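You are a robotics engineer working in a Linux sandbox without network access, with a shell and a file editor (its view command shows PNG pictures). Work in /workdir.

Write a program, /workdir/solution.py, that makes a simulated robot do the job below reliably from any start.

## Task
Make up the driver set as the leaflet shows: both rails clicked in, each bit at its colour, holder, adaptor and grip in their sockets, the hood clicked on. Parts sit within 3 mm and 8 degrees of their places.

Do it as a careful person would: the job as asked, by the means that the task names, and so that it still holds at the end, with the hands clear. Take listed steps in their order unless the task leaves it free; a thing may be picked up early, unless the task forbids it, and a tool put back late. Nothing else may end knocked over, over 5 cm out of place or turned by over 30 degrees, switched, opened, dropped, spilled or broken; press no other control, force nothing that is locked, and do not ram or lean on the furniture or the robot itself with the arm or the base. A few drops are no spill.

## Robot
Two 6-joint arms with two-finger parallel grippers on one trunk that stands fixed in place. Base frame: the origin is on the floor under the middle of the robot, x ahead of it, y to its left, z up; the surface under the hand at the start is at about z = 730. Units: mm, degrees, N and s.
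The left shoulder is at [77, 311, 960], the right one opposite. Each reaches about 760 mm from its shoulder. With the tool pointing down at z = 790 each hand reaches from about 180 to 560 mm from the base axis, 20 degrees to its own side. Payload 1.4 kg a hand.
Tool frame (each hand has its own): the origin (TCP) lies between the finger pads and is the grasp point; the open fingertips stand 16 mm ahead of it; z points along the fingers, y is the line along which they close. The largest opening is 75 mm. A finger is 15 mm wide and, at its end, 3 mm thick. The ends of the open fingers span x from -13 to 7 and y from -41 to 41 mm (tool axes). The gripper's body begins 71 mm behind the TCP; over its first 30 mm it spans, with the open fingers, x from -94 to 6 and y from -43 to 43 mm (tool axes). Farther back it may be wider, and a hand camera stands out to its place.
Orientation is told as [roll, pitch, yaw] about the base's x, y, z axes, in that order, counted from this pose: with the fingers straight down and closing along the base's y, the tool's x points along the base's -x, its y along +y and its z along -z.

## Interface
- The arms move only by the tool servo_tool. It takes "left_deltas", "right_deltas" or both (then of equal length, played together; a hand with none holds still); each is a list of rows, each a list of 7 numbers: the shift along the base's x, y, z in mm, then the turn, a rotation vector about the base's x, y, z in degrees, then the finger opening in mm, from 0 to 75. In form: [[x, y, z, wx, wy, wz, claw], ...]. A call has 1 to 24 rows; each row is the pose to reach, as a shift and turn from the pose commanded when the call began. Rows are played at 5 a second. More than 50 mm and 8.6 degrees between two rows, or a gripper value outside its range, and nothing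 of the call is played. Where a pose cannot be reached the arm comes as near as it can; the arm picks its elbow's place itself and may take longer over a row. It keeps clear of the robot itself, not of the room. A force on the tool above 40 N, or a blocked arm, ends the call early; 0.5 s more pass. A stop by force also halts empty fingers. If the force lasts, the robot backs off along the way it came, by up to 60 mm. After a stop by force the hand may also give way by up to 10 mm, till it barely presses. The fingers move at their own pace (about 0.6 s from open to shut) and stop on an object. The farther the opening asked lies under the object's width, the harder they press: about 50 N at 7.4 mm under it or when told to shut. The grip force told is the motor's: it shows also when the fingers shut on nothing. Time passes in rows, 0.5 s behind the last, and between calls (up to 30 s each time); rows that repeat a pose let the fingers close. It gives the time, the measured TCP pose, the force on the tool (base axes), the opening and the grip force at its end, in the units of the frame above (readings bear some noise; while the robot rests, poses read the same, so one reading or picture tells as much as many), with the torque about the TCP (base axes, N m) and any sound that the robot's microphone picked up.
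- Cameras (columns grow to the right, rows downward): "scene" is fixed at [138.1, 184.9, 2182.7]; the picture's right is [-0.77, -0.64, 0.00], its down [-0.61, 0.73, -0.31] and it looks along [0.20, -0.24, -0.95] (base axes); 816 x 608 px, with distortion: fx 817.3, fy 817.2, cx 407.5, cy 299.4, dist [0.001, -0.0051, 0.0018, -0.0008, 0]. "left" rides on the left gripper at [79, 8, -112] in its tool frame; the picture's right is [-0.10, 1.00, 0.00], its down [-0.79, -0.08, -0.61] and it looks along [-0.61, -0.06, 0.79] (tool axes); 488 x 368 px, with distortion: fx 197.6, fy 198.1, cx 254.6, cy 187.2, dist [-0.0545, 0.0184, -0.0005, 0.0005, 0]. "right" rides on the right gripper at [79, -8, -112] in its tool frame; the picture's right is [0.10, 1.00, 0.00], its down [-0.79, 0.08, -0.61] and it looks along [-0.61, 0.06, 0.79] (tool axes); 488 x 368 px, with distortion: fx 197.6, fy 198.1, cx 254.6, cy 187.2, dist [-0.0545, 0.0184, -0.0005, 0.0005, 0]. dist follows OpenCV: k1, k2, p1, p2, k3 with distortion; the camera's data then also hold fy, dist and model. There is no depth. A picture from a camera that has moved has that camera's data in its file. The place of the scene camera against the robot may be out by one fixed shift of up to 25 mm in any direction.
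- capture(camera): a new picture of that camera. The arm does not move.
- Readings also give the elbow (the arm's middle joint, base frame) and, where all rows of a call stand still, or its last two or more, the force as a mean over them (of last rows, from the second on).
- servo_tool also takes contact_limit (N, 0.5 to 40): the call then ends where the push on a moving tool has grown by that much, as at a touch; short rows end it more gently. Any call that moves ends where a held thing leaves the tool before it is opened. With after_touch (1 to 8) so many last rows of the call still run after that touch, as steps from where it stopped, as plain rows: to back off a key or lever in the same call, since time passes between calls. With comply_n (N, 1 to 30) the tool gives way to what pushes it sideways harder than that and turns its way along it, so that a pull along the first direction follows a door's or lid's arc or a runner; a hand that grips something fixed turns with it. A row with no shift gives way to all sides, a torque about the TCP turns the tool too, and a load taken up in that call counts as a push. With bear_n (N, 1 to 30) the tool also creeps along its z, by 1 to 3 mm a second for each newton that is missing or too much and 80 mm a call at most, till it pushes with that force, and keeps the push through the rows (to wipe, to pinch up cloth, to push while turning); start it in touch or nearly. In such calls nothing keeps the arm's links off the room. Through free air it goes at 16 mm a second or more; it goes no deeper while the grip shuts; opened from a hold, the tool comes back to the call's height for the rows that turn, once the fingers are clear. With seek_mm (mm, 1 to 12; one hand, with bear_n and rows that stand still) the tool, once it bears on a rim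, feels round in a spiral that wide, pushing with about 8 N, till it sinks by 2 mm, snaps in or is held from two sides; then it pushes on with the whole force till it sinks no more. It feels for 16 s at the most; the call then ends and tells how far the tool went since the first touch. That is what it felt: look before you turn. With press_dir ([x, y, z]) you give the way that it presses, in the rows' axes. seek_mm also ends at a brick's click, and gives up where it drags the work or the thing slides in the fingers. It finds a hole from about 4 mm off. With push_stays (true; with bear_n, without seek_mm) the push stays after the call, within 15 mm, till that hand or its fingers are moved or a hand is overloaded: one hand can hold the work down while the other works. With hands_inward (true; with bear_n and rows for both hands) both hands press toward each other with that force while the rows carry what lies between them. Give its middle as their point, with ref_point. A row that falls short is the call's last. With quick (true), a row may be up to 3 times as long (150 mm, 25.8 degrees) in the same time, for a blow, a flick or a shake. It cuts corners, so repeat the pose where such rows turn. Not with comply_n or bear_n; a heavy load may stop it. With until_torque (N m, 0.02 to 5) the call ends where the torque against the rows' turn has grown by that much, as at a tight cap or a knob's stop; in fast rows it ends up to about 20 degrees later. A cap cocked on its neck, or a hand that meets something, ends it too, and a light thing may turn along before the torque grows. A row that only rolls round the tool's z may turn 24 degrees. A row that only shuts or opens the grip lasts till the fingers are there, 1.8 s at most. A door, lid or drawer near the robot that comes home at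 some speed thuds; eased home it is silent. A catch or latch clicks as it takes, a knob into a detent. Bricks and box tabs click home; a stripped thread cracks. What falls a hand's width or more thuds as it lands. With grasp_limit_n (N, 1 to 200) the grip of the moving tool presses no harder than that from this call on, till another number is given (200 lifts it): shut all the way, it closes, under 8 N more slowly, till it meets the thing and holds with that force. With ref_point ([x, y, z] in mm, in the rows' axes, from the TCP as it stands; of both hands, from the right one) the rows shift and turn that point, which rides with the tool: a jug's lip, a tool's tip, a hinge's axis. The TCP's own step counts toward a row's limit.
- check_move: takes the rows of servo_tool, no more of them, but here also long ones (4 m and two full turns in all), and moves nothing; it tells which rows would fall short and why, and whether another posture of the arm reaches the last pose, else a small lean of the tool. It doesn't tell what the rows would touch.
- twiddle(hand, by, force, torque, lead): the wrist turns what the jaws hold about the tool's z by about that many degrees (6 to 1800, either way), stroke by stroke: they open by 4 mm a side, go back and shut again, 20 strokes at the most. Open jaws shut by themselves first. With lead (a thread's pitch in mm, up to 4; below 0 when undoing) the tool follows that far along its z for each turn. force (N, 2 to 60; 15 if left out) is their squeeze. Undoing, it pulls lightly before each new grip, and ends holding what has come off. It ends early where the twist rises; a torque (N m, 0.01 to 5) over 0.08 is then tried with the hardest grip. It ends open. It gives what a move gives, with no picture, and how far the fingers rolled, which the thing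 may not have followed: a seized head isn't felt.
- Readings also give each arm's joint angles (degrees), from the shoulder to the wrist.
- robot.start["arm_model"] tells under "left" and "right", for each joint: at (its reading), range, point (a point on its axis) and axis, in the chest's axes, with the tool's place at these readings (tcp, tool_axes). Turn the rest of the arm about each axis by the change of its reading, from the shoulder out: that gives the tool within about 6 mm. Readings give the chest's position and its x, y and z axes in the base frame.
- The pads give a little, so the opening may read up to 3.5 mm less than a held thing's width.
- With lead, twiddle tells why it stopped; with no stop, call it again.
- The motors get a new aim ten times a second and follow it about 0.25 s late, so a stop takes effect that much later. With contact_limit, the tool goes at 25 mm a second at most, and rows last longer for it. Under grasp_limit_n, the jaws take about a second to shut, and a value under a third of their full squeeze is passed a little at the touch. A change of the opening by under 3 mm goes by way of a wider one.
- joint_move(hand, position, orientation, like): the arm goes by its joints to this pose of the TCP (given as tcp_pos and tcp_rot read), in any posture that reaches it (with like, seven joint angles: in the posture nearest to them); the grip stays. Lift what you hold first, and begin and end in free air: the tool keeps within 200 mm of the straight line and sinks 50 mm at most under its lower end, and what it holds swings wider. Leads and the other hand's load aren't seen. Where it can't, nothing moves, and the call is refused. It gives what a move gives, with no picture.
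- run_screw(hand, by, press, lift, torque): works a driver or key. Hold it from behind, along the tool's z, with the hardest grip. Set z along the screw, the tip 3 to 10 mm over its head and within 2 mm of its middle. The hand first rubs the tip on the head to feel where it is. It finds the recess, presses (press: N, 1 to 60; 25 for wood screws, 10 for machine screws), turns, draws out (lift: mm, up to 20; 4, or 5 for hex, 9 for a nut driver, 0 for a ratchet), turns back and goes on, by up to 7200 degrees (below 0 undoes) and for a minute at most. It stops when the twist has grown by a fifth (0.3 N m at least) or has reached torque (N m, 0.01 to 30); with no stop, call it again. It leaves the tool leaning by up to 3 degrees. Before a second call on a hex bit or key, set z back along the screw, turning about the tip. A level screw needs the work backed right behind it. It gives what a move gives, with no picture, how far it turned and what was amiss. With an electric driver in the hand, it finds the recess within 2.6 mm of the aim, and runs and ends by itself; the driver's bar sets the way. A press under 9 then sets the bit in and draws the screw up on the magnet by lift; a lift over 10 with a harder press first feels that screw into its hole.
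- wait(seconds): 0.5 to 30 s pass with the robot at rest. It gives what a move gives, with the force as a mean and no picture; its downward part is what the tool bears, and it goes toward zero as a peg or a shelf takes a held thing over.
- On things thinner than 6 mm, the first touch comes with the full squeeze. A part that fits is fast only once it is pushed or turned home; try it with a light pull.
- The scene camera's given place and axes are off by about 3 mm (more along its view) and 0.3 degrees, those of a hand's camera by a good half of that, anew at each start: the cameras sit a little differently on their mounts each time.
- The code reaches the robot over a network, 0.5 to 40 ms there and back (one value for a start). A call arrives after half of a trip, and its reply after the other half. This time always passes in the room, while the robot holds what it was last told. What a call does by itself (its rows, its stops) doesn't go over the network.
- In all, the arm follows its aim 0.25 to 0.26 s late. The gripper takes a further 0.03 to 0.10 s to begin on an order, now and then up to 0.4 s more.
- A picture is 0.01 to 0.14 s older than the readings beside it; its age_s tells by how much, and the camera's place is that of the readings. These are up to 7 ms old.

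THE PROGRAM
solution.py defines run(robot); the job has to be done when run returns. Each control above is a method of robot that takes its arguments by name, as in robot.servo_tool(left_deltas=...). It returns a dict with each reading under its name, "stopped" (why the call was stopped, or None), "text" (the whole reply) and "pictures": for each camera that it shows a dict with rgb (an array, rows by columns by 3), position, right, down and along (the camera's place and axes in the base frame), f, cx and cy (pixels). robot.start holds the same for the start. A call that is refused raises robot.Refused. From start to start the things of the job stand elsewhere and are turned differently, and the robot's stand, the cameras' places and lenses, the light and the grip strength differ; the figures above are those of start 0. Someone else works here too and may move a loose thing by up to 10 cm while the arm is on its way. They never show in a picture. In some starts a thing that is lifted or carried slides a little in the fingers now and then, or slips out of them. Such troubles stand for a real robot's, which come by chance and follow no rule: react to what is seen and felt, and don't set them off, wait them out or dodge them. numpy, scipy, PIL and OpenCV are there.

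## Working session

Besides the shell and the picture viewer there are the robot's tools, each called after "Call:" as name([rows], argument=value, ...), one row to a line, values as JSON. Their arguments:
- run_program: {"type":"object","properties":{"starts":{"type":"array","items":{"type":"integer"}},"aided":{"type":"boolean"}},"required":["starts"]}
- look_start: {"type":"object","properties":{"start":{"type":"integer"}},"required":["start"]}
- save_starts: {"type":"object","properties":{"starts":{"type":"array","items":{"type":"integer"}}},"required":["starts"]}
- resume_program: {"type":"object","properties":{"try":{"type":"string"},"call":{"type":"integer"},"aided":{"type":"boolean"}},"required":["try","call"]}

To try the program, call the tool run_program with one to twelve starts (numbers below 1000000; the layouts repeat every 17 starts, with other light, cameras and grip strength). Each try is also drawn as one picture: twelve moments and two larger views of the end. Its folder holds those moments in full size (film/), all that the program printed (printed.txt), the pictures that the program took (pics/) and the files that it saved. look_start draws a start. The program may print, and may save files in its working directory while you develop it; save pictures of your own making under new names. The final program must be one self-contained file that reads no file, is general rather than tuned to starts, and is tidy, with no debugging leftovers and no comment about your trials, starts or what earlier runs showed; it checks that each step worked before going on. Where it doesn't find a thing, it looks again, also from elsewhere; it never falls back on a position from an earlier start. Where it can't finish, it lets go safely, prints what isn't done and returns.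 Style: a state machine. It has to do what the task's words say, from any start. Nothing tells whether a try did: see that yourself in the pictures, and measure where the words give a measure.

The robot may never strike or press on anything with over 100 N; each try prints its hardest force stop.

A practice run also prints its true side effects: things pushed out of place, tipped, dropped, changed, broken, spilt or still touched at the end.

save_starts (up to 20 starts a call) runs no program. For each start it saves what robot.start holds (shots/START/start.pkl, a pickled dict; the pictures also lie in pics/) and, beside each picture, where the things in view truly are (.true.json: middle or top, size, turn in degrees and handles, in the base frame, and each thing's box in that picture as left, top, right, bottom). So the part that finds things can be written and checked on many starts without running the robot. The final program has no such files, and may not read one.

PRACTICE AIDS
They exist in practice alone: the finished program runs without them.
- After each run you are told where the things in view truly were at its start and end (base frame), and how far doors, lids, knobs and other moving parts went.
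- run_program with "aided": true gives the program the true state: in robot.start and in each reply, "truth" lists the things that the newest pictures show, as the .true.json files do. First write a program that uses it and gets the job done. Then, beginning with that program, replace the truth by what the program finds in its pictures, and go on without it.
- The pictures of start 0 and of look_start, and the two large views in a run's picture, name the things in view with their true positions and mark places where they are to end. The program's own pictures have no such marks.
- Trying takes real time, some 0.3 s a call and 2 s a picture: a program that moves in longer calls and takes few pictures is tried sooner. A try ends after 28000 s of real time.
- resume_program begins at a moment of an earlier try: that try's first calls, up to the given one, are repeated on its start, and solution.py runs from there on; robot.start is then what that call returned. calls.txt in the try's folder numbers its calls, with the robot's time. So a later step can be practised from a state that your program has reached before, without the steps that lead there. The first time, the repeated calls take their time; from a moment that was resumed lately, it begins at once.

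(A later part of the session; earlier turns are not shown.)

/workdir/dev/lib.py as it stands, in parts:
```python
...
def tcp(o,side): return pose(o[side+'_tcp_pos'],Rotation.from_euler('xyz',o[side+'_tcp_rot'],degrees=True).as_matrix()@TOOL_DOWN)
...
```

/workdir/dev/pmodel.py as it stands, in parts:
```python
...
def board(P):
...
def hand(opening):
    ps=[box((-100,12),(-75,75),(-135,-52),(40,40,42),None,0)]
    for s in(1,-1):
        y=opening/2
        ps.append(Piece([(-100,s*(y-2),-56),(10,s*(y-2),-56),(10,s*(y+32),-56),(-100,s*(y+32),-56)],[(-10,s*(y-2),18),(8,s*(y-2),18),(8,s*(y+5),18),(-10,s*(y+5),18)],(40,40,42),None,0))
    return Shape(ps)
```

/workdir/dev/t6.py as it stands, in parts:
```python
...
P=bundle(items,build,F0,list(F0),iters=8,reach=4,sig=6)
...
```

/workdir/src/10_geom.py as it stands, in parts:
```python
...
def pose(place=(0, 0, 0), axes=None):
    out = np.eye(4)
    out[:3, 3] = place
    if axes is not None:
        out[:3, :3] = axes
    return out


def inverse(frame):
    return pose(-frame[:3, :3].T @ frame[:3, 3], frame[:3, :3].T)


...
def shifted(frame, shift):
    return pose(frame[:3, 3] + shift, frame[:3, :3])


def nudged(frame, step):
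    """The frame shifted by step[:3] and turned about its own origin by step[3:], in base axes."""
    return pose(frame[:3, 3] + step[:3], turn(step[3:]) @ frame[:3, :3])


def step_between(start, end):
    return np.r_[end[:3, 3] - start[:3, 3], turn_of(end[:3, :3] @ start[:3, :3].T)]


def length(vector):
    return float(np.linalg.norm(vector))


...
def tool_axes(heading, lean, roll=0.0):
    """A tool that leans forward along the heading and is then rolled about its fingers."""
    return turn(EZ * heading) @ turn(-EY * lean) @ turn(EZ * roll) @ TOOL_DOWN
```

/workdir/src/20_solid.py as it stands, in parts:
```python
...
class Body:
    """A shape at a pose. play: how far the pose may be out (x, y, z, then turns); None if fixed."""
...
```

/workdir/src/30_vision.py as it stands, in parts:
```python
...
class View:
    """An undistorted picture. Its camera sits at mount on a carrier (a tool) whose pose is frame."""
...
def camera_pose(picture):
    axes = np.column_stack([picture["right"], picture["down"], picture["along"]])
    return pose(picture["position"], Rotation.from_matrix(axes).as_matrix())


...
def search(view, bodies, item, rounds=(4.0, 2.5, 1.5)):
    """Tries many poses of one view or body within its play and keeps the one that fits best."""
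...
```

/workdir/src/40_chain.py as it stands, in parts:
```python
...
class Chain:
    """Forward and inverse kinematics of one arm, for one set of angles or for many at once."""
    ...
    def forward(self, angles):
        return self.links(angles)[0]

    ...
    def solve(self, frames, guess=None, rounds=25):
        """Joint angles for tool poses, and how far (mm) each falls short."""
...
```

```bash
cd /workdir; cat dev/lib.py dev/mont.py dev/bundle.py dev/pmodel.py dev/t5.py dev/t6.py dev/base0.py; cat solution.py; python3 -c "
import pickle
print(pickle.load(open('v/P.pkl','rb')))
print(pickle.load(open('v/PF.pkl','rb')))
s=pickle.load(open('shots/0/start.pkl','rb'))
print(s['arm_model']['left'])
"
```

```text
import glob,pickle,json,sys,time,os
for _f in sorted(glob.glob('/workdir/src/*.py')): exec(compile(open(_f).read(),_f,'exec'))
from mont import mont
np.set_printoptions(precision=2,suppress=True,linewidth=180)
CASE={0:(520,-130),1:(470,-80),2:(520,-30),3:(470,-130),4:(470,-80),5:(520,-80),6:(470,-130),7:(470,20),8:(470,-80),9:(470,-30),10:(470,-30),11:(470,20),12:(520,20),13:(470,-80),14:(520,-130),15:(470,-130),16:(470,20)}
def tcp(o,side): return pose(o[side+'_tcp_pos'],Rotation.from_euler('xyz',o[side+'_tcp_rot'],degrees=True).as_matrix()@TOOL_DOWN)
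def overlay(view,bodies,scale=3,crop=None,rot=True,gamma=0.8):
    im=(255*(view.image/255)**gamma).astype(np.uint8)[:,:,::-1]
    im=cv2.resize(im,None,fx=scale,fy=scale,interpolation=cv2.INTER_CUBIC)
    e=Edges(view,bodies)
    if len(e.local):
        off,al=e.match(view,2.)
        for p,o,a in zip(e.pixels,off,al):
            c=(0,255,0) if a>.55 and abs(o)<.5 else (0,255,255) if a>.55 and abs(o)<1 else (0,0,255)
            cv2.circle(im,tuple(np.round(((p+.5)*scale-.5)*4).astype(int)),4,c,-1,cv2.LINE_AA,2)
    if crop is not None:
        x0,y0,x1,y1=[max(0,int(v*scale)) for v in crop];im=im[y0:y1,x0:x1]
    return np.ascontiguousarray(im[::-1,::-1] if rot else im)
import cv2,numpy as np,sys
def mont(ims,cols,scale=1,out='/workdir/v/m.png',labels=None,rot=False):
    ims=[cv2.resize(i,None,fx=scale,fy=scale,interpolation=cv2.INTER_CUBIC) if scale!=1 else i.copy() for i in ims]
    if rot: ims=[np.ascontiguousarray(i[::-1,::-1]) for i in ims]
    h=max(i.shape[0] for i in ims);w=max(i.shape[1] for i in ims)
    rows=(len(ims)+cols-1)//cols
    M=np.zeros((rows*h,cols*w,3),np.uint8)
    for k,i in enumerate(ims):
        i=np.ascontiguousarray(i)
        if labels: cv2.putText(i,str(labels[k]),(4,16),0,0.55,(0,255,255),2)
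        M[k//cols*h:k//cols*h+i.shape[0],k%cols*w:k%cols*w+i.shape[1]]=i
    cv2.imwrite(out,M)
from lib import *
def bundle(items,build,P,names,iters=4,reach=2.5,sig=2.0,verbose=True):
    """items: list of (view, fn(shapes)->bodies). build(P)->dict of shapes"""
    P=dict(P);P00=dict(P)
    for it in range(iters):
        S=build(P);SD=[build({**P,n:P[n]+0.1}) for n in names]
        N=np.eye(len(names))/sig**2;b=np.array([P00[n]-P[n] for n in names])/sig**2;tot=[];rs=[]
        for v,mk in items:
            bs=mk(S);pri=getattr(v,'pri',None)
            fit([v],bs,(reach,),pri)
            e=Edges(v,bs)
            if not len(e.local): continue
            off,al=e.match(v,reach)
            free=[i for i in [v]+bs if i.play is not None]
            px,mv=e.motion(v,bs,free);Jc=np.einsum('nc,nck->nk',e.across,mv)
            Jp=np.zeros((len(px),len(names)))
            for bi,bd in enumerate(bs):
                rows=np.flatnonzero(e.owner==bi)
                if not len(rows): continue
                key=[k for k in S if S[k] is bd.shape]
                if not key: continue
                E=bd.shape.ends;run=E[:,1]-E[:,0];d=e.local[rows][:,None]-E[None,:,0]
                t=np.clip((d*run).sum(2)/np.maximum((run**2).sum(1),1e-9),0,1);k=np.linalg.norm(d-t[...,None]*run,axis=2).argmin(1);t=t[np.arange(len(k)),k][:,None]
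                pl=v.placing(bd)
                for j,sd in enumerate(SD):
                    E2=sd[key[0]].ends;X=E2[k,0]*(1-t)+E2[k,1]*t
                    Jp[rows,j]=((v.pixels(carry(pl,X))-px[rows])*e.across[rows]).sum(1)/0.1
            width=max(1.0,reach*(1-it/iters))
            w=e.weight*np.clip((al-.35)/.4,0,1)*np.clip(1-(off/width)**2,0,1)**2/0.25
            H=np.zeros((6*len(free),)*2)
            for k,i in enumerate(free): H[6*k:6*k+6,6*k:6*k+6]=stiffness(i.play)
            A=H+Jc.T@(Jc*w[:,None]);Bm=Jc.T@(Jp*w[:,None]);Ai=np.linalg.inv(A) if len(free) else A
            g=H@np.concatenate([step_between(i.frame,(pri or {}).get(i,i.frame)) for i in free] or [[]])
            N+=Jp.T@(Jp*w[:,None])-Bm.T@Ai@Bm;b+=Jp.T@(off*w)-Bm.T@Ai@(Jc.T@(off*w)+g)
            tot.append(bs[0].match);rs.append(np.median(np.abs(off[al>.6])) if (al>.6).any() else 0)
        d=np.linalg.solve(N,b)
        for n,x in zip(names,d): P[n]+=x
        if verbose: print(it,'match %.3f res %.3f maxstep %.2f'%(np.mean(tot),np.mean(rs),np.abs(d).max()))
    sd=np.sqrt(np.diag(np.linalg.inv(N)))
    print(', '.join('%s=%.2f'%(n,P[n])+('(%.1f)'%s if s>.15 else '') for n,s in zip(names,sd)))
    return P
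# parametric model, used only to measure the parts
from lib import *
P0=dict(plate=4.,px=34.,pw=13.,pl=18.,p1=14.,pitch=22.,sx=-14.,s1=60.,s2=0.,s3=-60.,sd=16.,sh=19.,sh2=19.,hole=7.5,gd=27.,gi=22.,gh=15.,
  cbx=49.,cby=112.,cbl=24.,cbw=7.5,cbh=3.,rl=170.,rw=28.,rh=14.,ry=240.,rhole=9.,stl=105.,stw=28.,sth=14.,sty=-207.5,sthy=-180.,
  lx=-88.,ly=330.,lw=14.,ll=110.,cw=82.,cl=208.,c0=20.,c1=36.,cd=12.,shank=6.4)
WOOD=(175,145,95);TEAL=(24,44,50);BR=(125,88,58);BRS=(78,52,30)
COL=dict(red=(170,28,32),orange=(215,105,35),yellow=(205,180,40),green=(35,115,55),blue=(35,72,160),purple=(85,50,145),pink=(210,125,165),white=(205,210,215))
def board(P):
    g=type('o',(),P);ps=[box((-100,180),(-400,400),(-10,0),WOOD,(120,90,50),0.5),box(about(0,g.cw),about(0,g.cl),(0,g.plate),TEAL,(12,24,26))]
    ys=[g.p1+g.pitch*k for k in (3,2,1,0)];ys+=[-y for y in ys[::-1]]
    for y,c in zip(ys,COL.values()): ps.append(box(about(g.px,g.pw),about(y,g.pl),(g.plate,g.plate+.05),c))
    for y,c,s,d,h,i in ((g.s1,(150,150,150),(45,55,55),g.sd,g.sh,g.hole),(g.s2,(160,135,45),(45,48,20),g.sd,g.sh2,g.hole),(g.s3,(190,90,55),(120,50,28),g.gd,g.gh,g.gi)):
        ps+=[rod(d,(g.plate,h),c,s,(g.sx,y)),rod(i,(h,h+.05),(20,22,22),None,(g.sx,y))]
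    for a in(1,-1):
        for b in (1,-1):
            ps+=[box(sorted((a*g.cbx,a*(g.cbx-g.cbl))),sorted((b*g.cby,b*(g.cby-g.cbw))),(0,g.cbh),BR,BRS),box(sorted((a*g.cbx,a*(g.cbx-g.cbw))),sorted((b*g.cby,b*(g.cby-g.cbl))),(0,g.cbh),BR,BRS)]
    for x in(-20,40):
        ps.append(box(about(x,g.rw),about(g.ry,g.rl),(0,g.rh),BR,BRS))
        for y in (180,220,260,300): ps.append(rod(g.rhole,(g.rh,g.rh+.05),(30,20,12),None,(x,y)))
    ps.append(box(about(-35,g.stw),about(g.sty,g.stl),(0,g.sth),BR,BRS))
    for y in(g.sthy,-235): ps.append(rod(g.rhole,(g.sth,g.sth+.05),(30,20,12),None,(-35,y)))
    ps.append(box(about(g.lx,g.lw),about(g.ly,g.ll),(0,.05),(205,200,190)))
    for (x,y),c in zip([(40,260),(-20,220),(40,180),(-20,300),(-20,180),(40,220),(-20,260),(40,300)],COL.values()):
        ps+=[rod(g.shank,(0,g.c0),(55,45,35),None,(x,y),0.3),rod(g.cd,(g.c0,g.c1),c,None,(x,y)),rod(g.shank,(g.c1,48),(95,90,85),None,(x,y),0.1)]
    return Shape(ps)
def hand(opening):
    ps=[box((-100,12),(-75,75),(-135,-52),(40,40,42),None,0)]
    for s in(1,-1):
        y=opening/2
        ps.append(Piece([(-100,s*(y-2),-56),(10,s*(y-2),-56),(10,s*(y+32),-56),(-100,s*(y+32),-56)],[(-10,s*(y-2),18),(8,s*(y-2),18),(8,s*(y+5),18),(-10,s*(y+5),18)],(40,40,42),None,0))
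    return Shape(ps)
from lib import *
from bundle import *
F0=dict(zt=16.,xn0=5.,xf0=-7.,t0=2.5,z1=-2.,xn1=5.,xf1=-25.,t1=7.,z2=-45.,xn2=5.,xf2=-70.,t2=28.,i0=0.,i1=0.,i2=0.)
G=(52,52,54)
def fingers(P,op):
    g=type('o',(),P);ps=[box((-100,12),(-75,75),(-135,-44),G,None,0)]
    for s in(1,-1):
        r=lambda z,xn,xf,t,i:[(xn,s*(op/2+i),z),(xn,s*(op/2+t),z),(xf,s*(op/2+t),z),(xf,s*(op/2+i),z)]
        a,b,c=r(g.zt,g.xn0,g.xf0,g.t0,g.i0),r(g.z1,g.xn1,g.xf1,g.t1,g.i1),r(g.z2,g.xn2,g.xf2,g.t2,g.i2)
        ps+=[Piece(a,b,G),Piece(b,c,G)]
    return Shape(ps)
if __name__=='__main__':
    from pmodel import *
    import lib
    D=pickle.load(open('/workdir/v/loc.pkl','rb'));B=board(pickle.load(open('/workdir/v/P.pkl','rb')))
    ims=[]
    for k in (1,12,13,15):
        s,cam,pic,op,T,F,m,M=D[k];v=View(pic,F,M)
        ims.append(overlay(v,[Body(fingers(F0,op),np.eye(4),on_hand=True),Body(B,pose(CASE[s]+(740,)),used=False)],3,(130,150,420,310)))
    mont(ims,2,1,'/workdir/v/a.png')
from t5 import *
from pmodel import board
D=pickle.load(open('/workdir/v/loc.pkl','rb'));B=board(pickle.load(open('/workdir/v/P.pkl','rb')))
MS={c:[] for c in('left','right')}
ST=[pickle.load(open(f'/workdir/shots/{s}/start.pkl','rb')) for s in range(17)]
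for st in ST:
    for c in MS: MS[c].append(inverse(tcp(st,c))@camera_pose(st['pictures'][c]))
NOM={c:pose(np.mean([m[:3,3] for m in MS[c]],0),Rotation.from_matrix([m[:3,:3] for m in MS[c]]).mean().as_matrix()) for c in MS}
for c in MS: print(c,NOM[c][:3,3],np.round(NOM[c][:3,:3].T,4).tolist(),np.std([step_between(NOM[c],m) for m in MS[c]],0))
F0.update(t2=20.,xf2=-60.,i2=1.)
ops=(0,12,30,75)
def build(P): 
    S={op:fingers(P,op) for op in ops};return S
items=[]
for k,(s,cam,pic,op,T,F,m,M) in enumerate(D):
    if s and k%4: continue
    v=View(pic,F@M@inverse(NOM[cam]),NOM[cam])
    def mk(S,op=op,s=s,v=v):
        b=Body(S[op],getattr(v,'fb',np.eye(4)),[1,1,1,.05,.05,.05],on_hand=True);v.pri={b:np.eye(4)};v.b=b
        return [b,Body(B,pose(CASE[s]+(740,)),used=False)]
    items.append((v,mk))
import bundle as bm
P=bundle(items,build,F0,list(F0),iters=8,reach=4,sig=6)
pickle.dump((P,NOM),open('/workdir/v/PF.pkl','wb'))
S=fingers(P,75)
for c in MS:
  for s,st in enumerate(ST[:9]):
    T=tcp(st,c);v=View(st['pictures'][c],T,NOM[c]);b=Body(S,np.eye(4),[2,2,2,.05,.05,.05],on_hand=True)
    fit([v],[b],(3,2,2),{b:np.eye(4)});print(c,s,'fingers',b.frame[:3,3],'given-nom',step_between(NOM[c],MS[c][s]),'%.2f'%b.match)
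ims=[]
for k in (1,12,13,15):
    v,mk=items[k];bs=mk(build(P));fit([v],bs,(2,2),v.pri);ims.append(overlay(v,bs,3,(130,150,420,310)));print(bs[0].frame[:3,3])
mont(ims,2,1,'/workdir/v/a.png')
import numpy as np, cv2, time, pickle, os, sys
from scipy.spatial.transform import Rotation as Rot
DOWN=np.diag([-1.,1.,-1.])
def rv(v): return Rot.from_rotvec(np.radians(v)).as_matrix()
def vr(R): return np.degrees(Rot.from_matrix(R).as_rotvec())
def rpy2R(r): return Rot.from_euler('xyz',r,degrees=True).as_matrix()@DOWN
def ori(az,lean,roll=0): return rv([0,0,az])@rv([0,-lean,0])@rv([0,0,roll])@DOWN
LOG=[]
class Arm:
    def __init__(s,robot,side):
        s.r=robot;s.side=side;s.read(robot.start);s.cp=s.p.copy();s.cR=s.R.copy();s.g=75
    def read(s,o):
        s.o=o;s.p=np.array(o[s.side+'_tcp_pos']);s.R=rpy2R(o[s.side+'_tcp_rot'])
    def go(s,p,R,g=None,step=40,hold=0,**kw):
        if g is not None: s.g=g
        p=np.array(p,float)
        d=p-s.cp;w=vr(R@s.cR.T)
        n=int(max(1,np.ceil(np.linalg.norm(d)/step),np.ceil(np.linalg.norm(w)/7)))
        rows=[list(d*k/n)+list(w*k/n)+[s.g] for k in range(1,n+1)]
        rows+=[rows[-1]]*hold
        t=time.time()
        o=getattr(s.r,'servo_tool')(**{s.side+'_deltas':[[float(x) for x in r] for r in rows]},**kw)
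        s.cp=p;s.cR=R;s.read(o)
        print(s.side,'t',o['t'],'cmd',p.round(1),'err',(s.p-p).round(1),vr(s.R@R.T).round(1),'F',o[s.side+'_contact_force'],o['stopped'],list(o.get('pictures',{})),round(time.time()-t,2))
        return o
    def shot(s,cam=None):
        t=time.time()
        o=s.r.capture(camera=cam or s.side)
        LOG.append({k:v for k,v in o.items()})
        print('shot',len(LOG)-1,list(o['pictures']),round(time.time()-t,2))
        return o
import numpy as np, cv2, time, pickle, os, sys
from scipy.spatial.transform import Rotation as Rot
DOWN=np.diag([-1.,1.,-1.])
def rv(v): return Rot.from_rotvec(np.radians(v)).as_matrix()
def vr(R): return np.degrees(Rot.from_matrix(R).as_rotvec())
def rpy2R(r): return Rot.from_euler('xyz',r,degrees=True).as_matrix()@DOWN
def ori(az,lean,roll=0): return rv([0,0,az])@rv([0,-lean,0])@rv([0,0,roll])@DOWN
LOG=[]
class Arm:
    def __init__(s,robot,side):
        s.r=robot;s.side=side;s.read(robot.start);s.cp=s.p.copy();s.cR=s.R.copy();s.g=75
    def read(s,o):
        s.o=o;s.p=np.array(o[s.side+'_tcp_pos']);s.R=rpy2R(o[s.side+'_tcp_rot'])
    def go(s,p,R,g=None,step=40,hold=0,**kw):
        if g is not None: s.g=g
        p=np.array(p,float)
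        d=p-s.cp;w=vr(R@s.cR.T)
        n=int(max(1,np.ceil(np.linalg.norm(d)/step),np.ceil(np.linalg.norm(w)/7)))
        rows=[list(d*k/n)+list(w*k/n)+[s.g] for k in range(1,n+1)]
        rows+=[rows[-1]]*hold
        t=time.time()
        o=getattr(s.r,'servo_tool')(**{s.side+'_deltas':[[float(x) for x in r] for r in rows]},**kw)
        s.cp=p;s.cR=R;s.read(o)
        print(s.side,'t',o['t'],'cmd',p.round(1),'err',(s.p-p).round(1),vr(s.R@R.T).round(1),'F',o[s.side+'_contact_force'],o['stopped'],list(o.get('pictures',{})),round(time.time()-t,2))
        return o
    def shot(s,cam=None):
        t=time.time()
        o=s.r.capture(camera=cam or s.side)
        LOG.append({k:v for k,v in o.items()})
        print('shot',len(LOG)-1,list(o['pictures']),round(time.time()-t,2))
        return o
sys.path.insert(0,'/workdir/dev')
from kin import Kin
import json
def run(robot):
    R=Arm(robot,'right');L=Arm(robot,'left')
    th={t['name']:t for t in robot.start['truth']}
    c=np.array(th['silver bit holder']['centre'])+[35,235,0];c[2]=0
    L.go([330,400,950],ori(0,5))
    K=Kin(robot.start,'right')
    R.go([420,-300,900],ori(0,15));R.shot('scene')
    R.go([500,-200,880],ori(12,20),hold=2)
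    q0,e=K.ik(R.cp,R.cR)
    data=[]
    def jm(q,hold=0):
        p,Q=K.fk(q);o=R.go(p,Q,hold=hold)
        qm,e=K.ik(R.p,R.R,q)
        data.append((q.copy(),qm,o['right_joint angles'],o['right_contact_force'],o['right_moment'],o['t']))
    for d in [0.5,1,1.5,2,2.5,3,3.1,3.2,3.3,3.4,3.5,3.5,3,2.5,2,1.5,1,0.5,0,-0.1,-0.2,-0.3,-0.4,-0.5,-1,-1,0,1,1.5,2,2.2,2.4]:
        jm(q0+d*np.array([1,-1,-1,1,1,1]))
    pickle.dump(data,open('fric.pkl','wb'))
    for d,az,lean,roll in [((-25,0,830),0,15,0),((-10,50,820),20,20,0),((-10,-50,815),15,15,0),((0,-60,810),15,12,70),((0,0,815),15,15,60),((-30,-200,840),0,10,0),((-30,-100,900),0,15,0)]:
        R.go(c+d,ori(az,lean,roll),hold=1);R.shot()
    R.go([400,-350,920],ori(0,10))
    for d,az,lean,roll in [((-30,200,860),-15,15,0),((-20,140,835),-15,20,0),((-20,60,830),-25,25,0),((-30,280,835),-5,10,0),((0,100,850),-25,20,-50)]:
        L.go(c+d,ori(az,lean,roll),hold=1);L.shot()
    pickle.dump(LOG,open('log.pkl','wb'))
{'plate': np.float64(5.03737834076656), 'px': np.float64(33.354163259607766), 'pw': np.float64(13.27801045848152), 'pl': np.float64(17.51778000967051), 'p1': np.float64(13.800850305070497), 'pitch': np.float64(22.159691309672347), 'sx': np.float64(-16.491129327977674), 's1': np.float64(60.133828209024465), 's2': np.float64(0.06928323848453909), 's3': np.float64(-59.96890436433877), 'sd': np.float64(15.421062190203948), 'sh': np.float64(18.247223080502362), 'sh2': np.float64(18.165939332864976), 'hole': np.float64(6.472294749141183), 'gd': np.float64(25.26073091811329), 'gi': np.float64(21.066641517892492), 'gh': np.float64(17.011913737320707), 'cbx': np.float64(49.78643590112385), 'cby': np.float64(112.99176171401433), 'cbl': np.float64(25.069140974411706), 'cbw': np.float64(8.187505202530376), 'cbh': np.float64(2.596357328064289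), 'rl': np.float64(169.99118712581748), 'rw': np.float64(28.09916482424802), 'rh': np.float64(13.467797467081526), 'ry': np.float64(240.0163921971354), 'rhole': np.float64(8.11421219190454), 'stl': np.float64(105.16722422561497), 'stw': np.float64(27.970108195820938), 'sth': np.float64(13.4803203733772), 'sty': np.float64(-207.41979514500085), 'sthy': np.float64(-179.81949519101084), 'lx': np.float64(-86.95759490077799), 'ly': np.float64(333.5450702283702), 'lw': np.float64(14.206411282477895), 'll': np.float64(107.2268024828813), 'cw': np.float64(81.1428274398222), 'cl': np.float64(207.39704066597574), 'c0': np.float64(22.417478632535904), 'c1': np.float64(36.68090219945246), 'cd': np.float64(11.646589859231147), 'shank': np.float64(5.869601699960335)}
({'zt': np.float64(14.251030072814409), 'xn0': np.float64(7.249718465285787), 'xf0': np.float64(-4.350994256269971), 't0': np.float64(2.3943366870443494), 'z1': np.float64(-12.126748237547563), 'xn1': np.float64(7.032105277584313), 'xf1': np.float64(-27.840126053239434), 't1': np.float64(7.2601443920708375), 'z2': np.float64(-44.454745295331136), 'xn2': np.float64(6.480766103208152), 'xf2': np.float64(-59.99999999966629), 't2': np.float64(21.347352034303512), 'i0': np.float64(-0.11756419380514457), 'i1': np.float64(0.3379429487240387), 'i2': np.float64(1.0000000003337108)}, {'left': array([[-9.71945139e-02, -7.87142543e-01, -6.09064728e-01,
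         7.91690399e+01],
       [ 9.95265380e-01, -7.67318948e-02, -5.96576920e-02,
         7.61686465e+00],
       [ 2.24416732e-04, -6.11979438e-01,  7.90873641e-01,
        -1.12359472e+02],
       [ 0.00000000e+00,  0.00000000e+00,  0.00000000e+00,
         1.00000000e+00]]), 'right': array([[ 9.75117698e-02, -7.87252721e-01, -6.08871586e-01,
         7.87249514e+01],
       [ 9.95234370e-01,  7.71028989e-02,  5.96966565e-02,
        -7.39079799e+00],
       [-5.05909404e-05, -6.11791056e-01,  7.91019406e-01,
        -1.12522877e+02],
       [ 0.00000000e+00,  0.00000000e+00,  0.00000000e+00,
         1.00000000e+00]])})
{'at': [-33.02, 24.05, 0.0, 81.31, 74.05, 90.55, -32.29], 'range': [[-148.0, 173.0], [-88.0, 118.0], [0.0, 0.0], [2.0, 175.0], [-88.0, 88.0], [2.0, 178.0], [-118.0, 118.0]], 'point': [[60.0, 300.0, -40.9], [76.8, 310.9, 0.0], [76.8, 310.9, 0.0], [167.0, 369.5, 241.1], [378.4, 506.9, 234.1], [412.1, 528.9, 160.5], [379.2, 507.8, 124.8]], 'axis': [[0.0, 0.0, -1.0], [-0.545, 0.8385, 0.0], [0.0, 0.0, 0.0], [-0.545, 0.8385, 0.0], [-0.545, 0.8385, 0.0], [0.8384, 0.5449, 0.0103], [-0.0034, -0.0137, 0.9999]], 'slides': [False, False, False, False, False, False, False], 'tcp': [335.6, 509.1, -6.4], 'tool_axes': [[-0.9999, -0.0129, -0.0036], [-0.0129, 0.9998, 0.0136], [0.0034, 0.0137, -0.9999]]}
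```

View /workdir/start0/pics/000_scene.png

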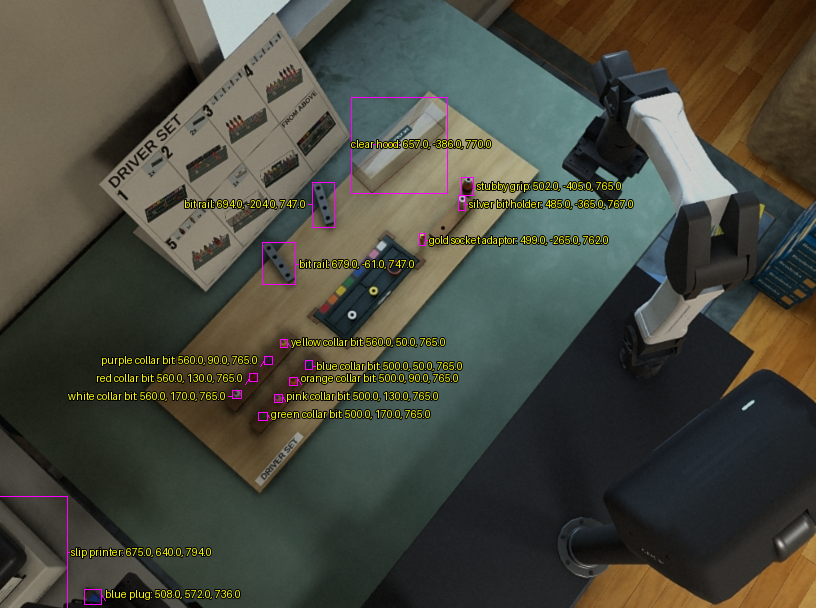

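View /workdir/v/leaf.png

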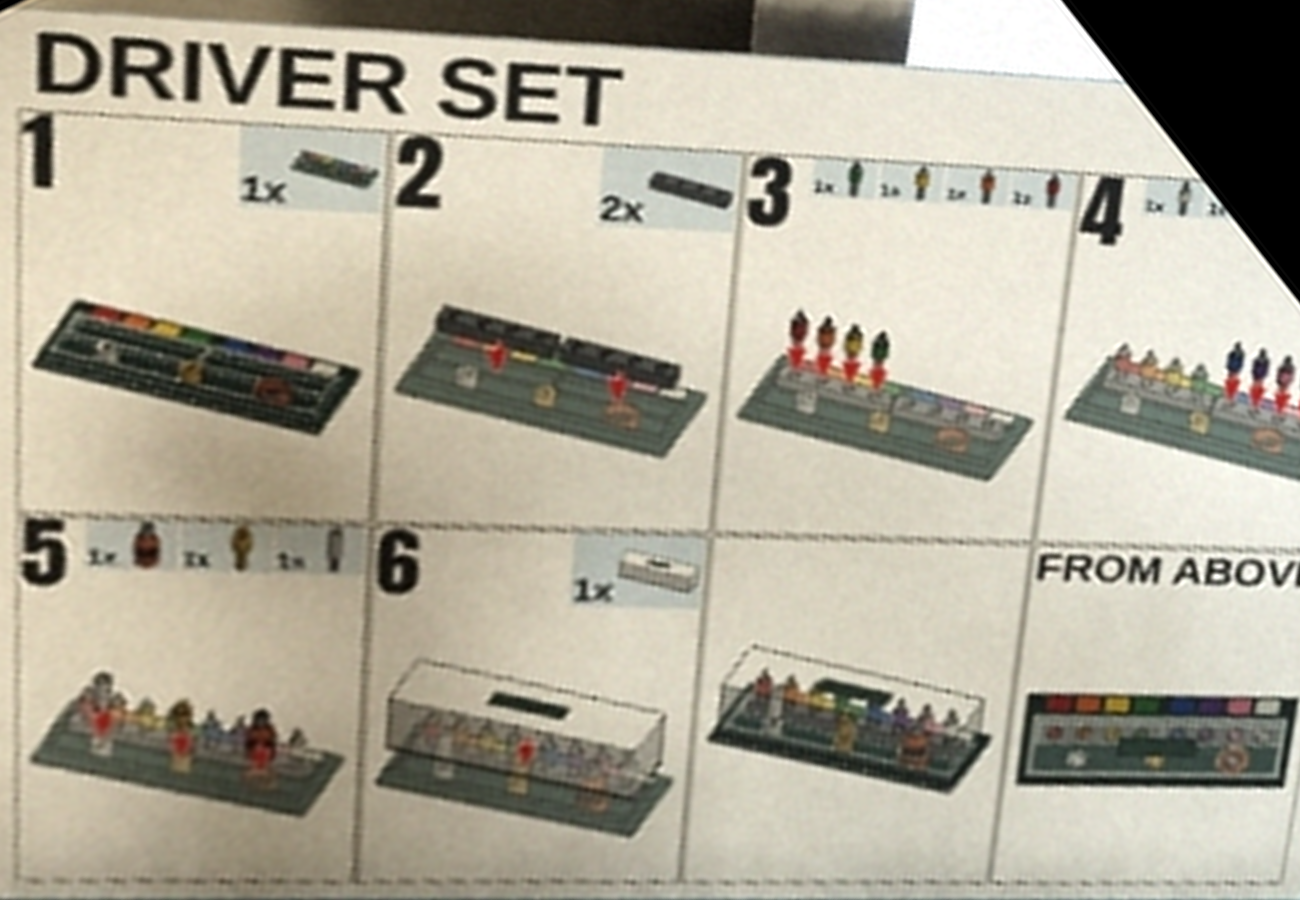

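```bash
cd /workdir; python3 -c "
import json
for s in (0,4,8,15):
    t=json.load(open(f'shots/{s}/pics/000_scene.true.json'))
    t=t if isinstance(t,list) else t.get('things',t)
    print(s)
    for x in t:
        if any(k in x['name'] for k in ('rail','hood','grip','adaptor','holder','red collar','case','leaf')): print('  ',{k:v for k,v in x.items() if k!='box'})
"; ls shots/0 shots/0/pics runs/003_start1
```

```text
0
   {'name': 'red collar bit', 'centre': [560.0, 130.0, 765.0], 'size': [12.0, 12.0, 50.0], 'yaw': -90.0, 'tilt': 0, 'foot_top_z': [740.0, 790.0]}
   {'name': 'silver bit holder', 'centre': [485.0, -365.0, 767.0], 'size': [12.0, 12.0, 54.0], 'yaw': -90.0, 'tilt': 0, 'foot_top_z': [740.0, 794.0]}
   {'name': 'gold socket adaptor', 'centre': [499.0, -265.0, 762.0], 'size': [13.0, 13.0, 45.0], 'yaw': 141.0, 'tilt': 0, 'foot_top_z': [740.0, 785.0]}
   {'name': 'stubby grip', 'centre': [502.0, -405.0, 765.0], 'size': [20.0, 20.0, 50.0], 'yaw': -43.0, 'tilt': 0, 'foot_top_z': [740.0, 790.0]}
   {'name': 'bit rail', 'centre': [679.0, -61.0, 747.0], 'size': [88.0, 16.0, 14.0], 'yaw': 165.0, 'tilt': 0, 'foot_top_z': [740.0, 754.0]}
   {'name': 'bit rail', 'centre': [694.0, -204.0, 747.0], 'size': [88.0, 16.0, 14.0], 'yaw': 148.0, 'tilt': 0, 'foot_top_z': [740.0, 754.0]}
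   {'name': 'clear hood', 'centre': [657.0, -386.0, 770.0], 'size': [200.0, 58.0, 60.0], 'yaw': -97.0, 'tilt': 0, 'foot_top_z': [740.0, 800.0]}
4
   {'name': 'red collar bit', 'centre': [510.0, 180.0, 765.0], 'size': [12.0, 12.0, 50.0], 'yaw': -90.0, 'tilt': 0, 'foot_top_z': [740.0, 790.0]}
   {'name': 'silver bit holder', 'centre': [435.0, -315.0, 767.0], 'size': [12.0, 12.0, 54.0], 'yaw': -90.0, 'tilt': 0, 'foot_top_z': [740.0, 794.0]}
   {'name': 'gold socket adaptor', 'centre': [405.0, -264.0, 762.0], 'size': [13.0, 13.0, 45.0], 'yaw': -170.0, 'tilt': 0, 'foot_top_z': [740.0, 785.0]}
   {'name': 'stubby grip', 'centre': [365.0, -507.0, 740.0], 'size': [20.0, 20.0, 50.0], 'yaw': 1.0, 'tilt': 90, 'foot_top_z': [726.0, 754.0]}
   {'name': 'bit rail', 'centre': [570.0, -20.0, 747.0], 'size': [88.0, 16.0, 14.0], 'yaw': -90.0, 'tilt': 0, 'foot_top_z': [740.0, 754.0]}
   {'name': 'bit rail', 'centre': [639.0, -223.0, 747.0], 'size': [88.0, 16.0, 14.0], 'yaw': 40.0, 'tilt': 0, 'foot_top_z': [740.0, 754.0]}
   {'name': 'clear hood', 'centre': [503.0, -445.0, 770.0], 'size': [200.0, 58.0, 60.0], 'yaw': 83.0, 'tilt': 0, 'foot_top_z': [740.0, 800.0]}
   {'name': 'driver case', 'centre': [470.0, -80.0, 749.0], 'size': [208.0, 82.0, 19.0], 'yaw': -90.0, 'tilt': 0, 'foot_top_z': [740.0, 759.0]}
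8
   {'name': 'red collar bit', 'centre': [510.0, 180.0, 765.0], 'size': [12.0, 12.0, 50.0], 'yaw': -90.0, 'tilt': 0, 'foot_top_z': [740.0, 790.0]}
   {'name': 'silver bit holder', 'centre': [435.0, -315.0, 767.0], 'size': [12.0, 12.0, 54.0], 'yaw': -90.0, 'tilt': 0, 'foot_top_z': [740.0, 794.0]}
   {'name': 'gold socket adaptor', 'centre': [457.0, -231.0, 762.0], 'size': [13.0, 13.0, 45.0], 'yaw': -36.0, 'tilt': 0, 'foot_top_z': [740.0, 785.0]}
   {'name': 'stubby grip', 'centre': [379.0, -408.0, 765.0], 'size': [20.0, 20.0, 50.0], 'yaw': 50.0, 'tilt': 0, 'foot_top_z': [740.0, 790.0]}
   {'name': 'bit rail', 'centre': [673.0, -21.0, 738.0], 'size': [88.0, 16.0, 14.0], 'yaw': -92.0, 'tilt': 90, 'foot_top_z': [730.0, 746.0]}
   {'name': 'bit rail', 'centre': [605.0, -118.0, 747.0], 'size': [88.0, 16.0, 14.0], 'yaw': -56.0, 'tilt': 0, 'foot_top_z': [740.0, 754.0]}
   {'name': 'clear hood', 'centre': [530.0, -335.0, 770.0], 'size': [200.0, 58.0, 60.0], 'yaw': -90.0, 'tilt': 0, 'foot_top_z': [740.0, 800.0]}
   {'name': 'driver case', 'centre': [470.0, -80.0, 749.0], 'size': [208.0, 82.0, 19.0], 'yaw': -90.0, 'tilt': 0, 'foot_top_z': [740.0, 759.0]}
15
   {'name': 'red collar bit', 'centre': [510.0, 130.0, 765.0], 'size': [12.0, 12.0, 50.0], 'yaw': -90.0, 'tilt': 0, 'foot_top_z': [740.0, 790.0]}
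   {'name': 'silver bit holder', 'centre': [435.0, -365.0, 767.0], 'size': [12.0, 12.0, 54.0], 'yaw': -90.0, 'tilt': 0, 'foot_top_z': [740.0, 794.0]}
   {'name': 'gold socket adaptor', 'centre': [477.0, -288.0, 762.0], 'size': [13.0, 13.0, 45.0], 'yaw': -147.0, 'tilt': 0, 'foot_top_z': [740.0, 785.0]}
   {'name': 'stubby grip', 'centre': [390.0, -457.0, 765.0], 'size': [20.0, 20.0, 50.0], 'yaw': 102.0, 'tilt': 0, 'foot_top_z': [740.0, 790.0]}
   {'name': 'bit rail', 'centre': [643.0, -64.0, 747.0], 'size': [88.0, 16.0, 14.0], 'yaw': -132.0, 'tilt': 0, 'foot_top_z': [740.0, 754.0]}
   {'name': 'bit rail', 'centre': [663.0, -157.0, 743.0], 'size': [88.0, 16.0, 14.0], 'yaw': 104.0, 'tilt': 19, 'foot_top_z': [730.0, 756.0]}
   {'name': 'clear hood', 'centre': [596.0, -366.0, 770.0], 'size': [200.0, 58.0, 60.0], 'yaw': 66.0, 'tilt': 0, 'foot_top_z': [740.0, 800.0]}
   {'name': 'driver case', 'centre': [470.0, -130.0, 749.0], 'size': [208.0, 82.0, 19.0], 'yaw': -90.0, 'tilt': 0, 'foot_top_z': [740.0, 759.0]}
runs/003_start1:
calls.txt
film
film.png
fric.pkl
log.pkl
pics
printed.txt
solution.py

shots/0:
pics
start.pkl

shots/0/pics:
000_left.json
000_left.png
000_left.true.json
000_right.json
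000_right.png
000_right.true.json
000_scene.json
000_scene.png
000_scene.true.json
```

```bash
cd /workdir; cat > dev/rig.py <<'EOF'
# development only: a robot wrapper that logs all calls
import pickle,os
class Rig:
    def __init__(s,robot):
        s.robot=robot;s.start=robot.start;s.Refused=robot.Refused;s.f=open('calls.pkl','wb');s.n=0
        pickle.dump(('start',{},dict(robot.start)),s.f)
    def __getattr__(s,name):
        if name.startswith('__'): raise AttributeError(name)
        def call(**kw):
            s.n+=1
            try: o=getattr(s.robot,name)(**kw)
            except s.Refused as e:
                pickle.dump((name,kw,{'refused':str(e)}),s.f);s.f.flush();raise
            pickle.dump((name,kw,dict(o)),s.f);s.f.flush();return o
        return call
def load(p):
    out=[]
    with open(p,'rb') as f:
        while True:
            try: out.append(pickle.load(f))
            except EOFError: return out
EOF
cat > dev/xarm.py <<'EOF'
from lib import *
from rig import *
import pmodel,t5
PB=pickle.load(open('/workdir/v/P.pkl','rb'));PF,NOM=pickle.load(open('/workdir/v/PF.pkl','rb'))
BOARD=pmodel.board(PB)
class XArm:
    def __init__(s,robot,side):
        s.robot=robot;s.side=side;s.chain=Chain(robot.start,side);s.q=s.chain.zero.copy();s.read(robot.start)
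        s.aim=s.tool.copy();s.qa=s.q.copy();s.g=75.;s.mount=NOM[side]
        s.given=inverse(s.tool)@camera_pose(robot.start['pictures'][side]);s.err=np.eye(4)
    def read(s,o):
        s.o=o;s.tool=tcp(o,s.side);s.q=s.chain.solve(s.tool,np.array(o[s.side+'_joint angles'])[JOINTS])[0];s.F=np.array(o[s.side+'_contact_force'])
    def play(s,frames,g=None,**kw):
        if g is not None: s.g=g
        for i in range(0,len(frames),24):
            fr=frames[i:i+24]
            rows=[[float(x) for x in step_between(s.aim,f)]+[float(s.g)] for f in fr]
            o=s.robot.servo_tool(**{s.side+'_deltas':rows},**kw);s.read(o);s.aim=fr[-1].copy()
        s.qa=s.chain.solve(s.aim,s.q)[0]
        return o
    def go(s,T,g=None,step=40,hold=0,**kw):
        d=step_between(s.aim,T);n=int(max(1,np.ceil(length(d[:3])/step),np.ceil(length(d[3:])/8)))
        return s.play([nudged(s.aim,d*k/n) for k in range(1,n+1)]+[T]*hold,g,**kw)
    def joints(s,qs,**kw): return s.play(list(s.chain.forward(np.array(qs))),**kw)
    @property
    def true(s): return s.tool@s.err
    def shot(s): return s.robot.capture(camera=s.side)['pictures'][s.side]
    def locate(s,case,extra=(),first=True):
        pic=s.shot();v=View(pic,s.true,s.mount);v.play=[6,6,8,2.5,2.5,2.5] if first else [2,2,2,1,1,1];pri={v:v.frame}
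        bs=[Body(BOARD,case),Body(pmodel.hand(s.o[s.side+'_opening']),np.eye(4),on_hand=True,used=False)]+list(extra)
        if first: search(v,bs,v)
        fit([v],bs,(4,2,1.5),pri);s.err=inverse(s.tool)@v.frame;s.view=v;s.bs=bs
        return v
EOF
cat > solution.py <<'EOF'
import sys;sys.path.insert(0,'/workdir/dev')
from xarm import *
def run(robot):
    robot=Rig(robot);out=open('out.txt','w');D={}
    def P(*a): print(*a,file=out,flush=True)
    th={t['name']:t for t in robot.start['truth']}
    c=np.array(th['red collar bit']['centre'])-[40,260,25];case=pose(c)
    R=XArm(robot,'right')
    T0=pose(c+(-20,-20,75),tool_axes(25,20))
    R.go(shifted(T0,(0,0,80)),30);R.go(T0,hold=2)
    q0=R.qa.copy();R.locate(case)
    # backlash
    D['back']=[]
    for sg in ([1,1,1,1,1,1],[-1,-1,-1,-1,-1,-1],[1,-1,1,-1,1,-1],[-1,1,-1,1,-1,1],[1,1,-1,-1,1,1],[-1,-1,1,1,-1,-1],[1,1,1,1,1,1]):
        sg=np.array(sg);a=np.array([2,3,2.5,3,3,3])
        R.joints([q0+sg*a*k for k in (.5,1,1,.7,.4,.1,0,0,0)]);v=R.locate(case,first=False)
        qt=R.chain.solve(v.frame,R.q)[0];P('back',sg,'lag',R.q-q0,'true-read',qt-R.q,'%.2f'%R.bs[0].match);D['back'].append((sg,R.q.copy(),v.frame))
    # degauss
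    db=np.array([.3,1.5,1.,.6,.7,.65]);rng=np.random.default_rng(1)
    for trial in range(10):
        qg=q0+rng.normal(0,.7,6)*[.5,.5,.5,1,1,1]
        if trial<5: seq=[k*(-1)**i for i,k in enumerate(np.linspace(2.6,.9,14))]
        else: seq=[k*(-1)**i for i,k in enumerate(np.linspace(2.0,.9,8)) for _ in (0,1)]
        R.joints([qg+db*[1,1,1,1,1,1]*k for k in seq]+[qg]);P('degauss',trial,R.q-qg,step_between(R.aim,R.tool)[:3])
    # slow ramps: kinetic lag
    for rate in (.15,.4,1.):
      for sg in (1,-1,1,-1):
        s=sg*np.array([1,-1,-1,1,1,1]);qs=R.qa.copy();qe=q0+s*2
        n=int(np.ceil(4/rate/1.2));R.joints([qs+(qe-qs)*k/n for k in range(1,n+1)]);P('ramp',rate,sg,(R.q-qe)*s)
    P(R.o['text'])
    o=robot.check_move(right_deltas=[[0,0,10,0,0,0,30],[500,0,10,0,0,0,30]]);P('CHECK',o['text'])
    # contact behaviour
    T1=pose(c+(-72,-20,50),tool_axes(30,10));R.go(shifted(T1,(0,0,30)),0);R.go(T1,hold=1)
    P('before',R.tool[:3,3],R.aim[:3,3],R.F)
    o=R.go(shifted(T1,(0,0,-55)),step=5,contact_limit=5);P('CONTACT',o['text'],R.q)
    a=R.tool.copy();R.aim=R.tool.copy();o=R.go(R.aim,hold=2);P('still',R.tool[:3,3],R.F)
    R.go(shifted(a,(0,0,40)),step=10,hold=2);P('up40',step_between(R.aim,R.tool),R.q-R.qa)
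    R.go(shifted(a,(0,0,20)),step=10,hold=2);P('up20',step_between(R.aim,R.tool),R.q-R.qa)
    e=Rotation.from_matrix(T1[:3,:3]@TOOL_DOWN).as_euler('xyz',degrees=True)
    t=R.o['t'];o=robot.joint_move(hand='right',position=[float(x) for x in T1[:3,3]],orientation=[float(x) for x in e]);R.read(o);R.aim=T1.copy();P('JM',o['t']-t,o['text'],step_between(T1,R.tool))
    R.go(shifted(T1,(0,0,-20)),step=10,hold=1);P('down',step_between(R.aim,R.tool),R.q-R.qa)
    a=R.tool.copy()
    o=R.play([R.aim]*12,bear_n=8,press_dir=[0,0,-1]);P('BEAR',o['text'],step_between(a,R.tool))
    a=R.tool.copy();R.aim=a.copy();R.go(shifted(a,(0,0,40)),step=10,hold=2);P('up40',step_between(R.aim,R.tool),R.q-R.qa)
    R.go(shifted(a,(0,0,20)),step=10,hold=2);P('up20',step_between(R.aim,R.tool),R.q-R.qa)
    R.go(shifted(a,(0,0,100)))
    pickle.dump(D,open('D.pkl','wb'))
EOF
```

```text
(no output)
```

Call:
run_program(starts=[1,9], aided=true)

```text
start 1: the program crashed; ended at 20 s after 18 calls; force stops 0; side effects: none; picture: runs/004_start1/film.png
truly, at the start (base frame, mm): red collar bit middle [510.0, 180.0, 765.0], turned -90.0 degrees; orange collar bit middle [450.0, 140.0, 765.0], turned -90.0 degrees; yellow collar bit middle [510.0, 100.0, 765.0], turned -90.0 degrees; green collar bit middle [450.0, 220.0, 765.0], turned -90.0 degrees; blue collar bit middle [450.0, 100.0, 765.0], turned -90.0 degrees; purple collar bit middle [510.0, 140.0, 765.0], turned -90.0 degrees; pink collar bit middle [450.0, 180.0, 765.0], turned -90.0 degrees; white collar bit middle [510.0, 220.0, 765.0], turned -90.0 degrees; silver bit holder middle [435.0, -315.0, 767.0], turned -90.0 degrees; gold socket adaptor middle [356.0, -278.0, 752.0], turned -84.0 degrees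; stubby grip middle [412.0, -364.0, 765.0], turned 132.0 degrees; bit rail middle [645.0, -58.0, 747.0], turned 115.0 degrees; bit rail middle [594.0, -197.0, 747.0], turned 99.0 degrees; clear hood middle [530.0, -335.0, 770.0], turned -90.0 degrees; driver case middle [470.0, -80.0, 749.0], turned -90.0 degrees; driver set board middle [510.0, -80.0, 742.0], turned -90.0 degrees
truly, at the end (base frame, mm): red collar bit middle [510.0, 180.0, 765.0], turned -90.0 degrees; orange collar bit middle [450.0, 140.0, 765.0], turned -90.0 degrees; yellow collar bit middle [510.0, 100.0, 765.0], turned -90.0 degrees; green collar bit middle [450.0, 220.0, 765.0], turned -90.0 degrees; blue collar bit middle [450.0, 100.0, 765.0], turned -90.0 degrees; purple collar bit middle [510.0, 140.0, 765.0], turned -90.0 degrees; pink collar bit middle [450.0, 180.0, 765.0], turned -90.0 degrees; white collar bit middle [510.0, 220.0, 765.0], turned -90.0 degrees; silver bit holder middle [435.0, -315.0, 767.0], turned -90.0 degrees; gold socket adaptor middle [356.0, -278.0, 752.0], turned -84.0 degrees; stubby grip middle [412.0, -364.0, 765.0], turned 132.0 degrees; bit rail middle [645.0, -58.0, 747.0], turned 115.0 degrees; bit rail middle [594.0, -197.0, 747.0], turned 99.0 degrees; clear hood middle [530.0, -335.0, 770.0], turned -90.0 degrees; driver case middle [470.0, -80.0, 749.0], turned -90.0 degrees; driver set board middle [510.0, -80.0, 742.0], turned -90.0 degrees
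Traceback (most recent call last):
  File "solution.py", line 24, in run
    R.joints([qg+db*[1,1,1,1,1,1]*k for k in seq]+[qg]);P('degauss',trial,R.q-qg,step_between(R.aim,R.tool)[:3])
    ~~~~~~~~^^^^^^^^^^^^^^^^^^^^^^^^^^^^^^^^^^^^^^^^^^^
  File "/workdir/dev/xarm.py", line 24, in joints
    def joints(s,qs,**kw): return s.play(list(s.chain.forward(np.array(qs))),**kw)
                                  ~~~~~~^^^^^^^^^^^^^^^^^^^^^^^^^^^^^^^^^^^^^^^^^^
  File "/workdir/dev/xarm.py", line 18, in play
    o=s.robot.servo_tool(**{s.side+'_deltas':rows},**kw);s.read(o);s.aim=fr[-1].copy()
  File "/workdir/dev/rig.py", line 11, in call
    try: o=getattr(s.robot,name)(**kw)
           ~~~~~~~~~~~~~~~~~~~~~^^^^^^
Refused: row 1 steps farther than a row can; nothing moved

start 9: the program crashed; ended at 21 s after 18 calls; force stops 0; side effects: none; picture: runs/004_start9/film.png
truly, at the start (base frame, mm): red collar bit middle [510.0, 230.0, 765.0], turned -90.0 degrees; orange collar bit middle [450.0, 190.0, 765.0], turned -90.0 degrees; yellow collar bit middle [510.0, 150.0, 765.0], turned -90.0 degrees; green collar bit middle [450.0, 270.0, 765.0], turned -90.0 degrees; blue collar bit middle [450.0, 150.0, 765.0], turned -90.0 degrees; purple collar bit middle [510.0, 190.0, 765.0], turned -90.0 degrees; pink collar bit middle [450.0, 230.0, 765.0], turned -90.0 degrees; white collar bit middle [510.0, 270.0, 765.0], turned -90.0 degrees; silver bit holder middle [435.0, -265.0, 767.0], turned -90.0 degrees; gold socket adaptor middle [414.0, -235.0, 762.0], turned 89.0 degrees; stubby grip middle [468.0, -409.0, 765.0], turned -9.0 degrees; bit rail middle [614.0, 68.0, 747.0], turned 159.0 degrees; bit rail middle [618.0, -46.0, 747.0],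 turned 7.0 degrees; clear hood middle [559.0, -312.0, 770.0], turned -70.0 degrees; driver case middle [470.0, -30.0, 749.0], turned -90.0 degrees; driver set board middle [510.0, -30.0, 742.0], turned -90.0 degrees
truly, at the end (base frame, mm): red collar bit middle [510.0, 230.0, 765.0], turned -90.0 degrees; orange collar bit middle [450.0, 190.0, 765.0], turned -90.0 degrees; yellow collar bit middle [510.0, 150.0, 765.0], turned -90.0 degrees; green collar bit middle [450.0, 270.0, 765.0], turned -90.0 degrees; blue collar bit middle [450.0, 150.0, 765.0], turned -90.0 degrees; purple collar bit middle [510.0, 190.0, 765.0], turned -90.0 degrees; pink collar bit middle [450.0, 230.0, 765.0], turned -90.0 degrees; white collar bit middle [510.0, 270.0, 765.0], turned -90.0 degrees; silver bit holder middle [435.0, -265.0, 767.0], turned -90.0 degrees; gold socket adaptor middle [414.0, -235.0, 762.0], turned 89.0 degrees; stubby grip middle [468.0, -409.0, 765.0], turned -9.0 degrees; bit rail middle [614.0, 68.0, 747.0], turned 159.0 degrees; bit rail middle [618.0, -46.0, 747.0], turned 7.0 degrees; clear hood middle [559.0, -312.0, 770.0], turned -70.0 degrees; driver case middle [470.0, -30.0, 749.0], turned -90.0 degrees; driver set board middle [510.0, -30.0, 742.0], turned -90.0 degrees
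Traceback (most recent call last):
  File "solution.py", line 24, in run
    R.joints([qg+db*[1,1,1,1,1,1]*k for k in seq]+[qg]);P('degauss',trial,R.q-qg,step_between(R.aim,R.tool)[:3])
    ~~~~~~~~^^^^^^^^^^^^^^^^^^^^^^^^^^^^^^^^^^^^^^^^^^^
  File "/workdir/dev/xarm.py", line 24, in joints
    def joints(s,qs,**kw): return s.play(list(s.chain.forward(np.array(qs))),**kw)
                                  ~~~~~~^^^^^^^^^^^^^^^^^^^^^^^^^^^^^^^^^^^^^^^^^^
  File "/workdir/dev/xarm.py", line 18, in play
    o=s.robot.servo_tool(**{s.side+'_deltas':rows},**kw);s.read(o);s.aim=fr[-1].copy()
  File "/workdir/dev/rig.py", line 11, in call
    try: o=getattr(s.robot,name)(**kw)
           ~~~~~~~~~~~~~~~~~~~~~^^^^^^
Refused: row 1 steps farther than a row can; nothing moved
```

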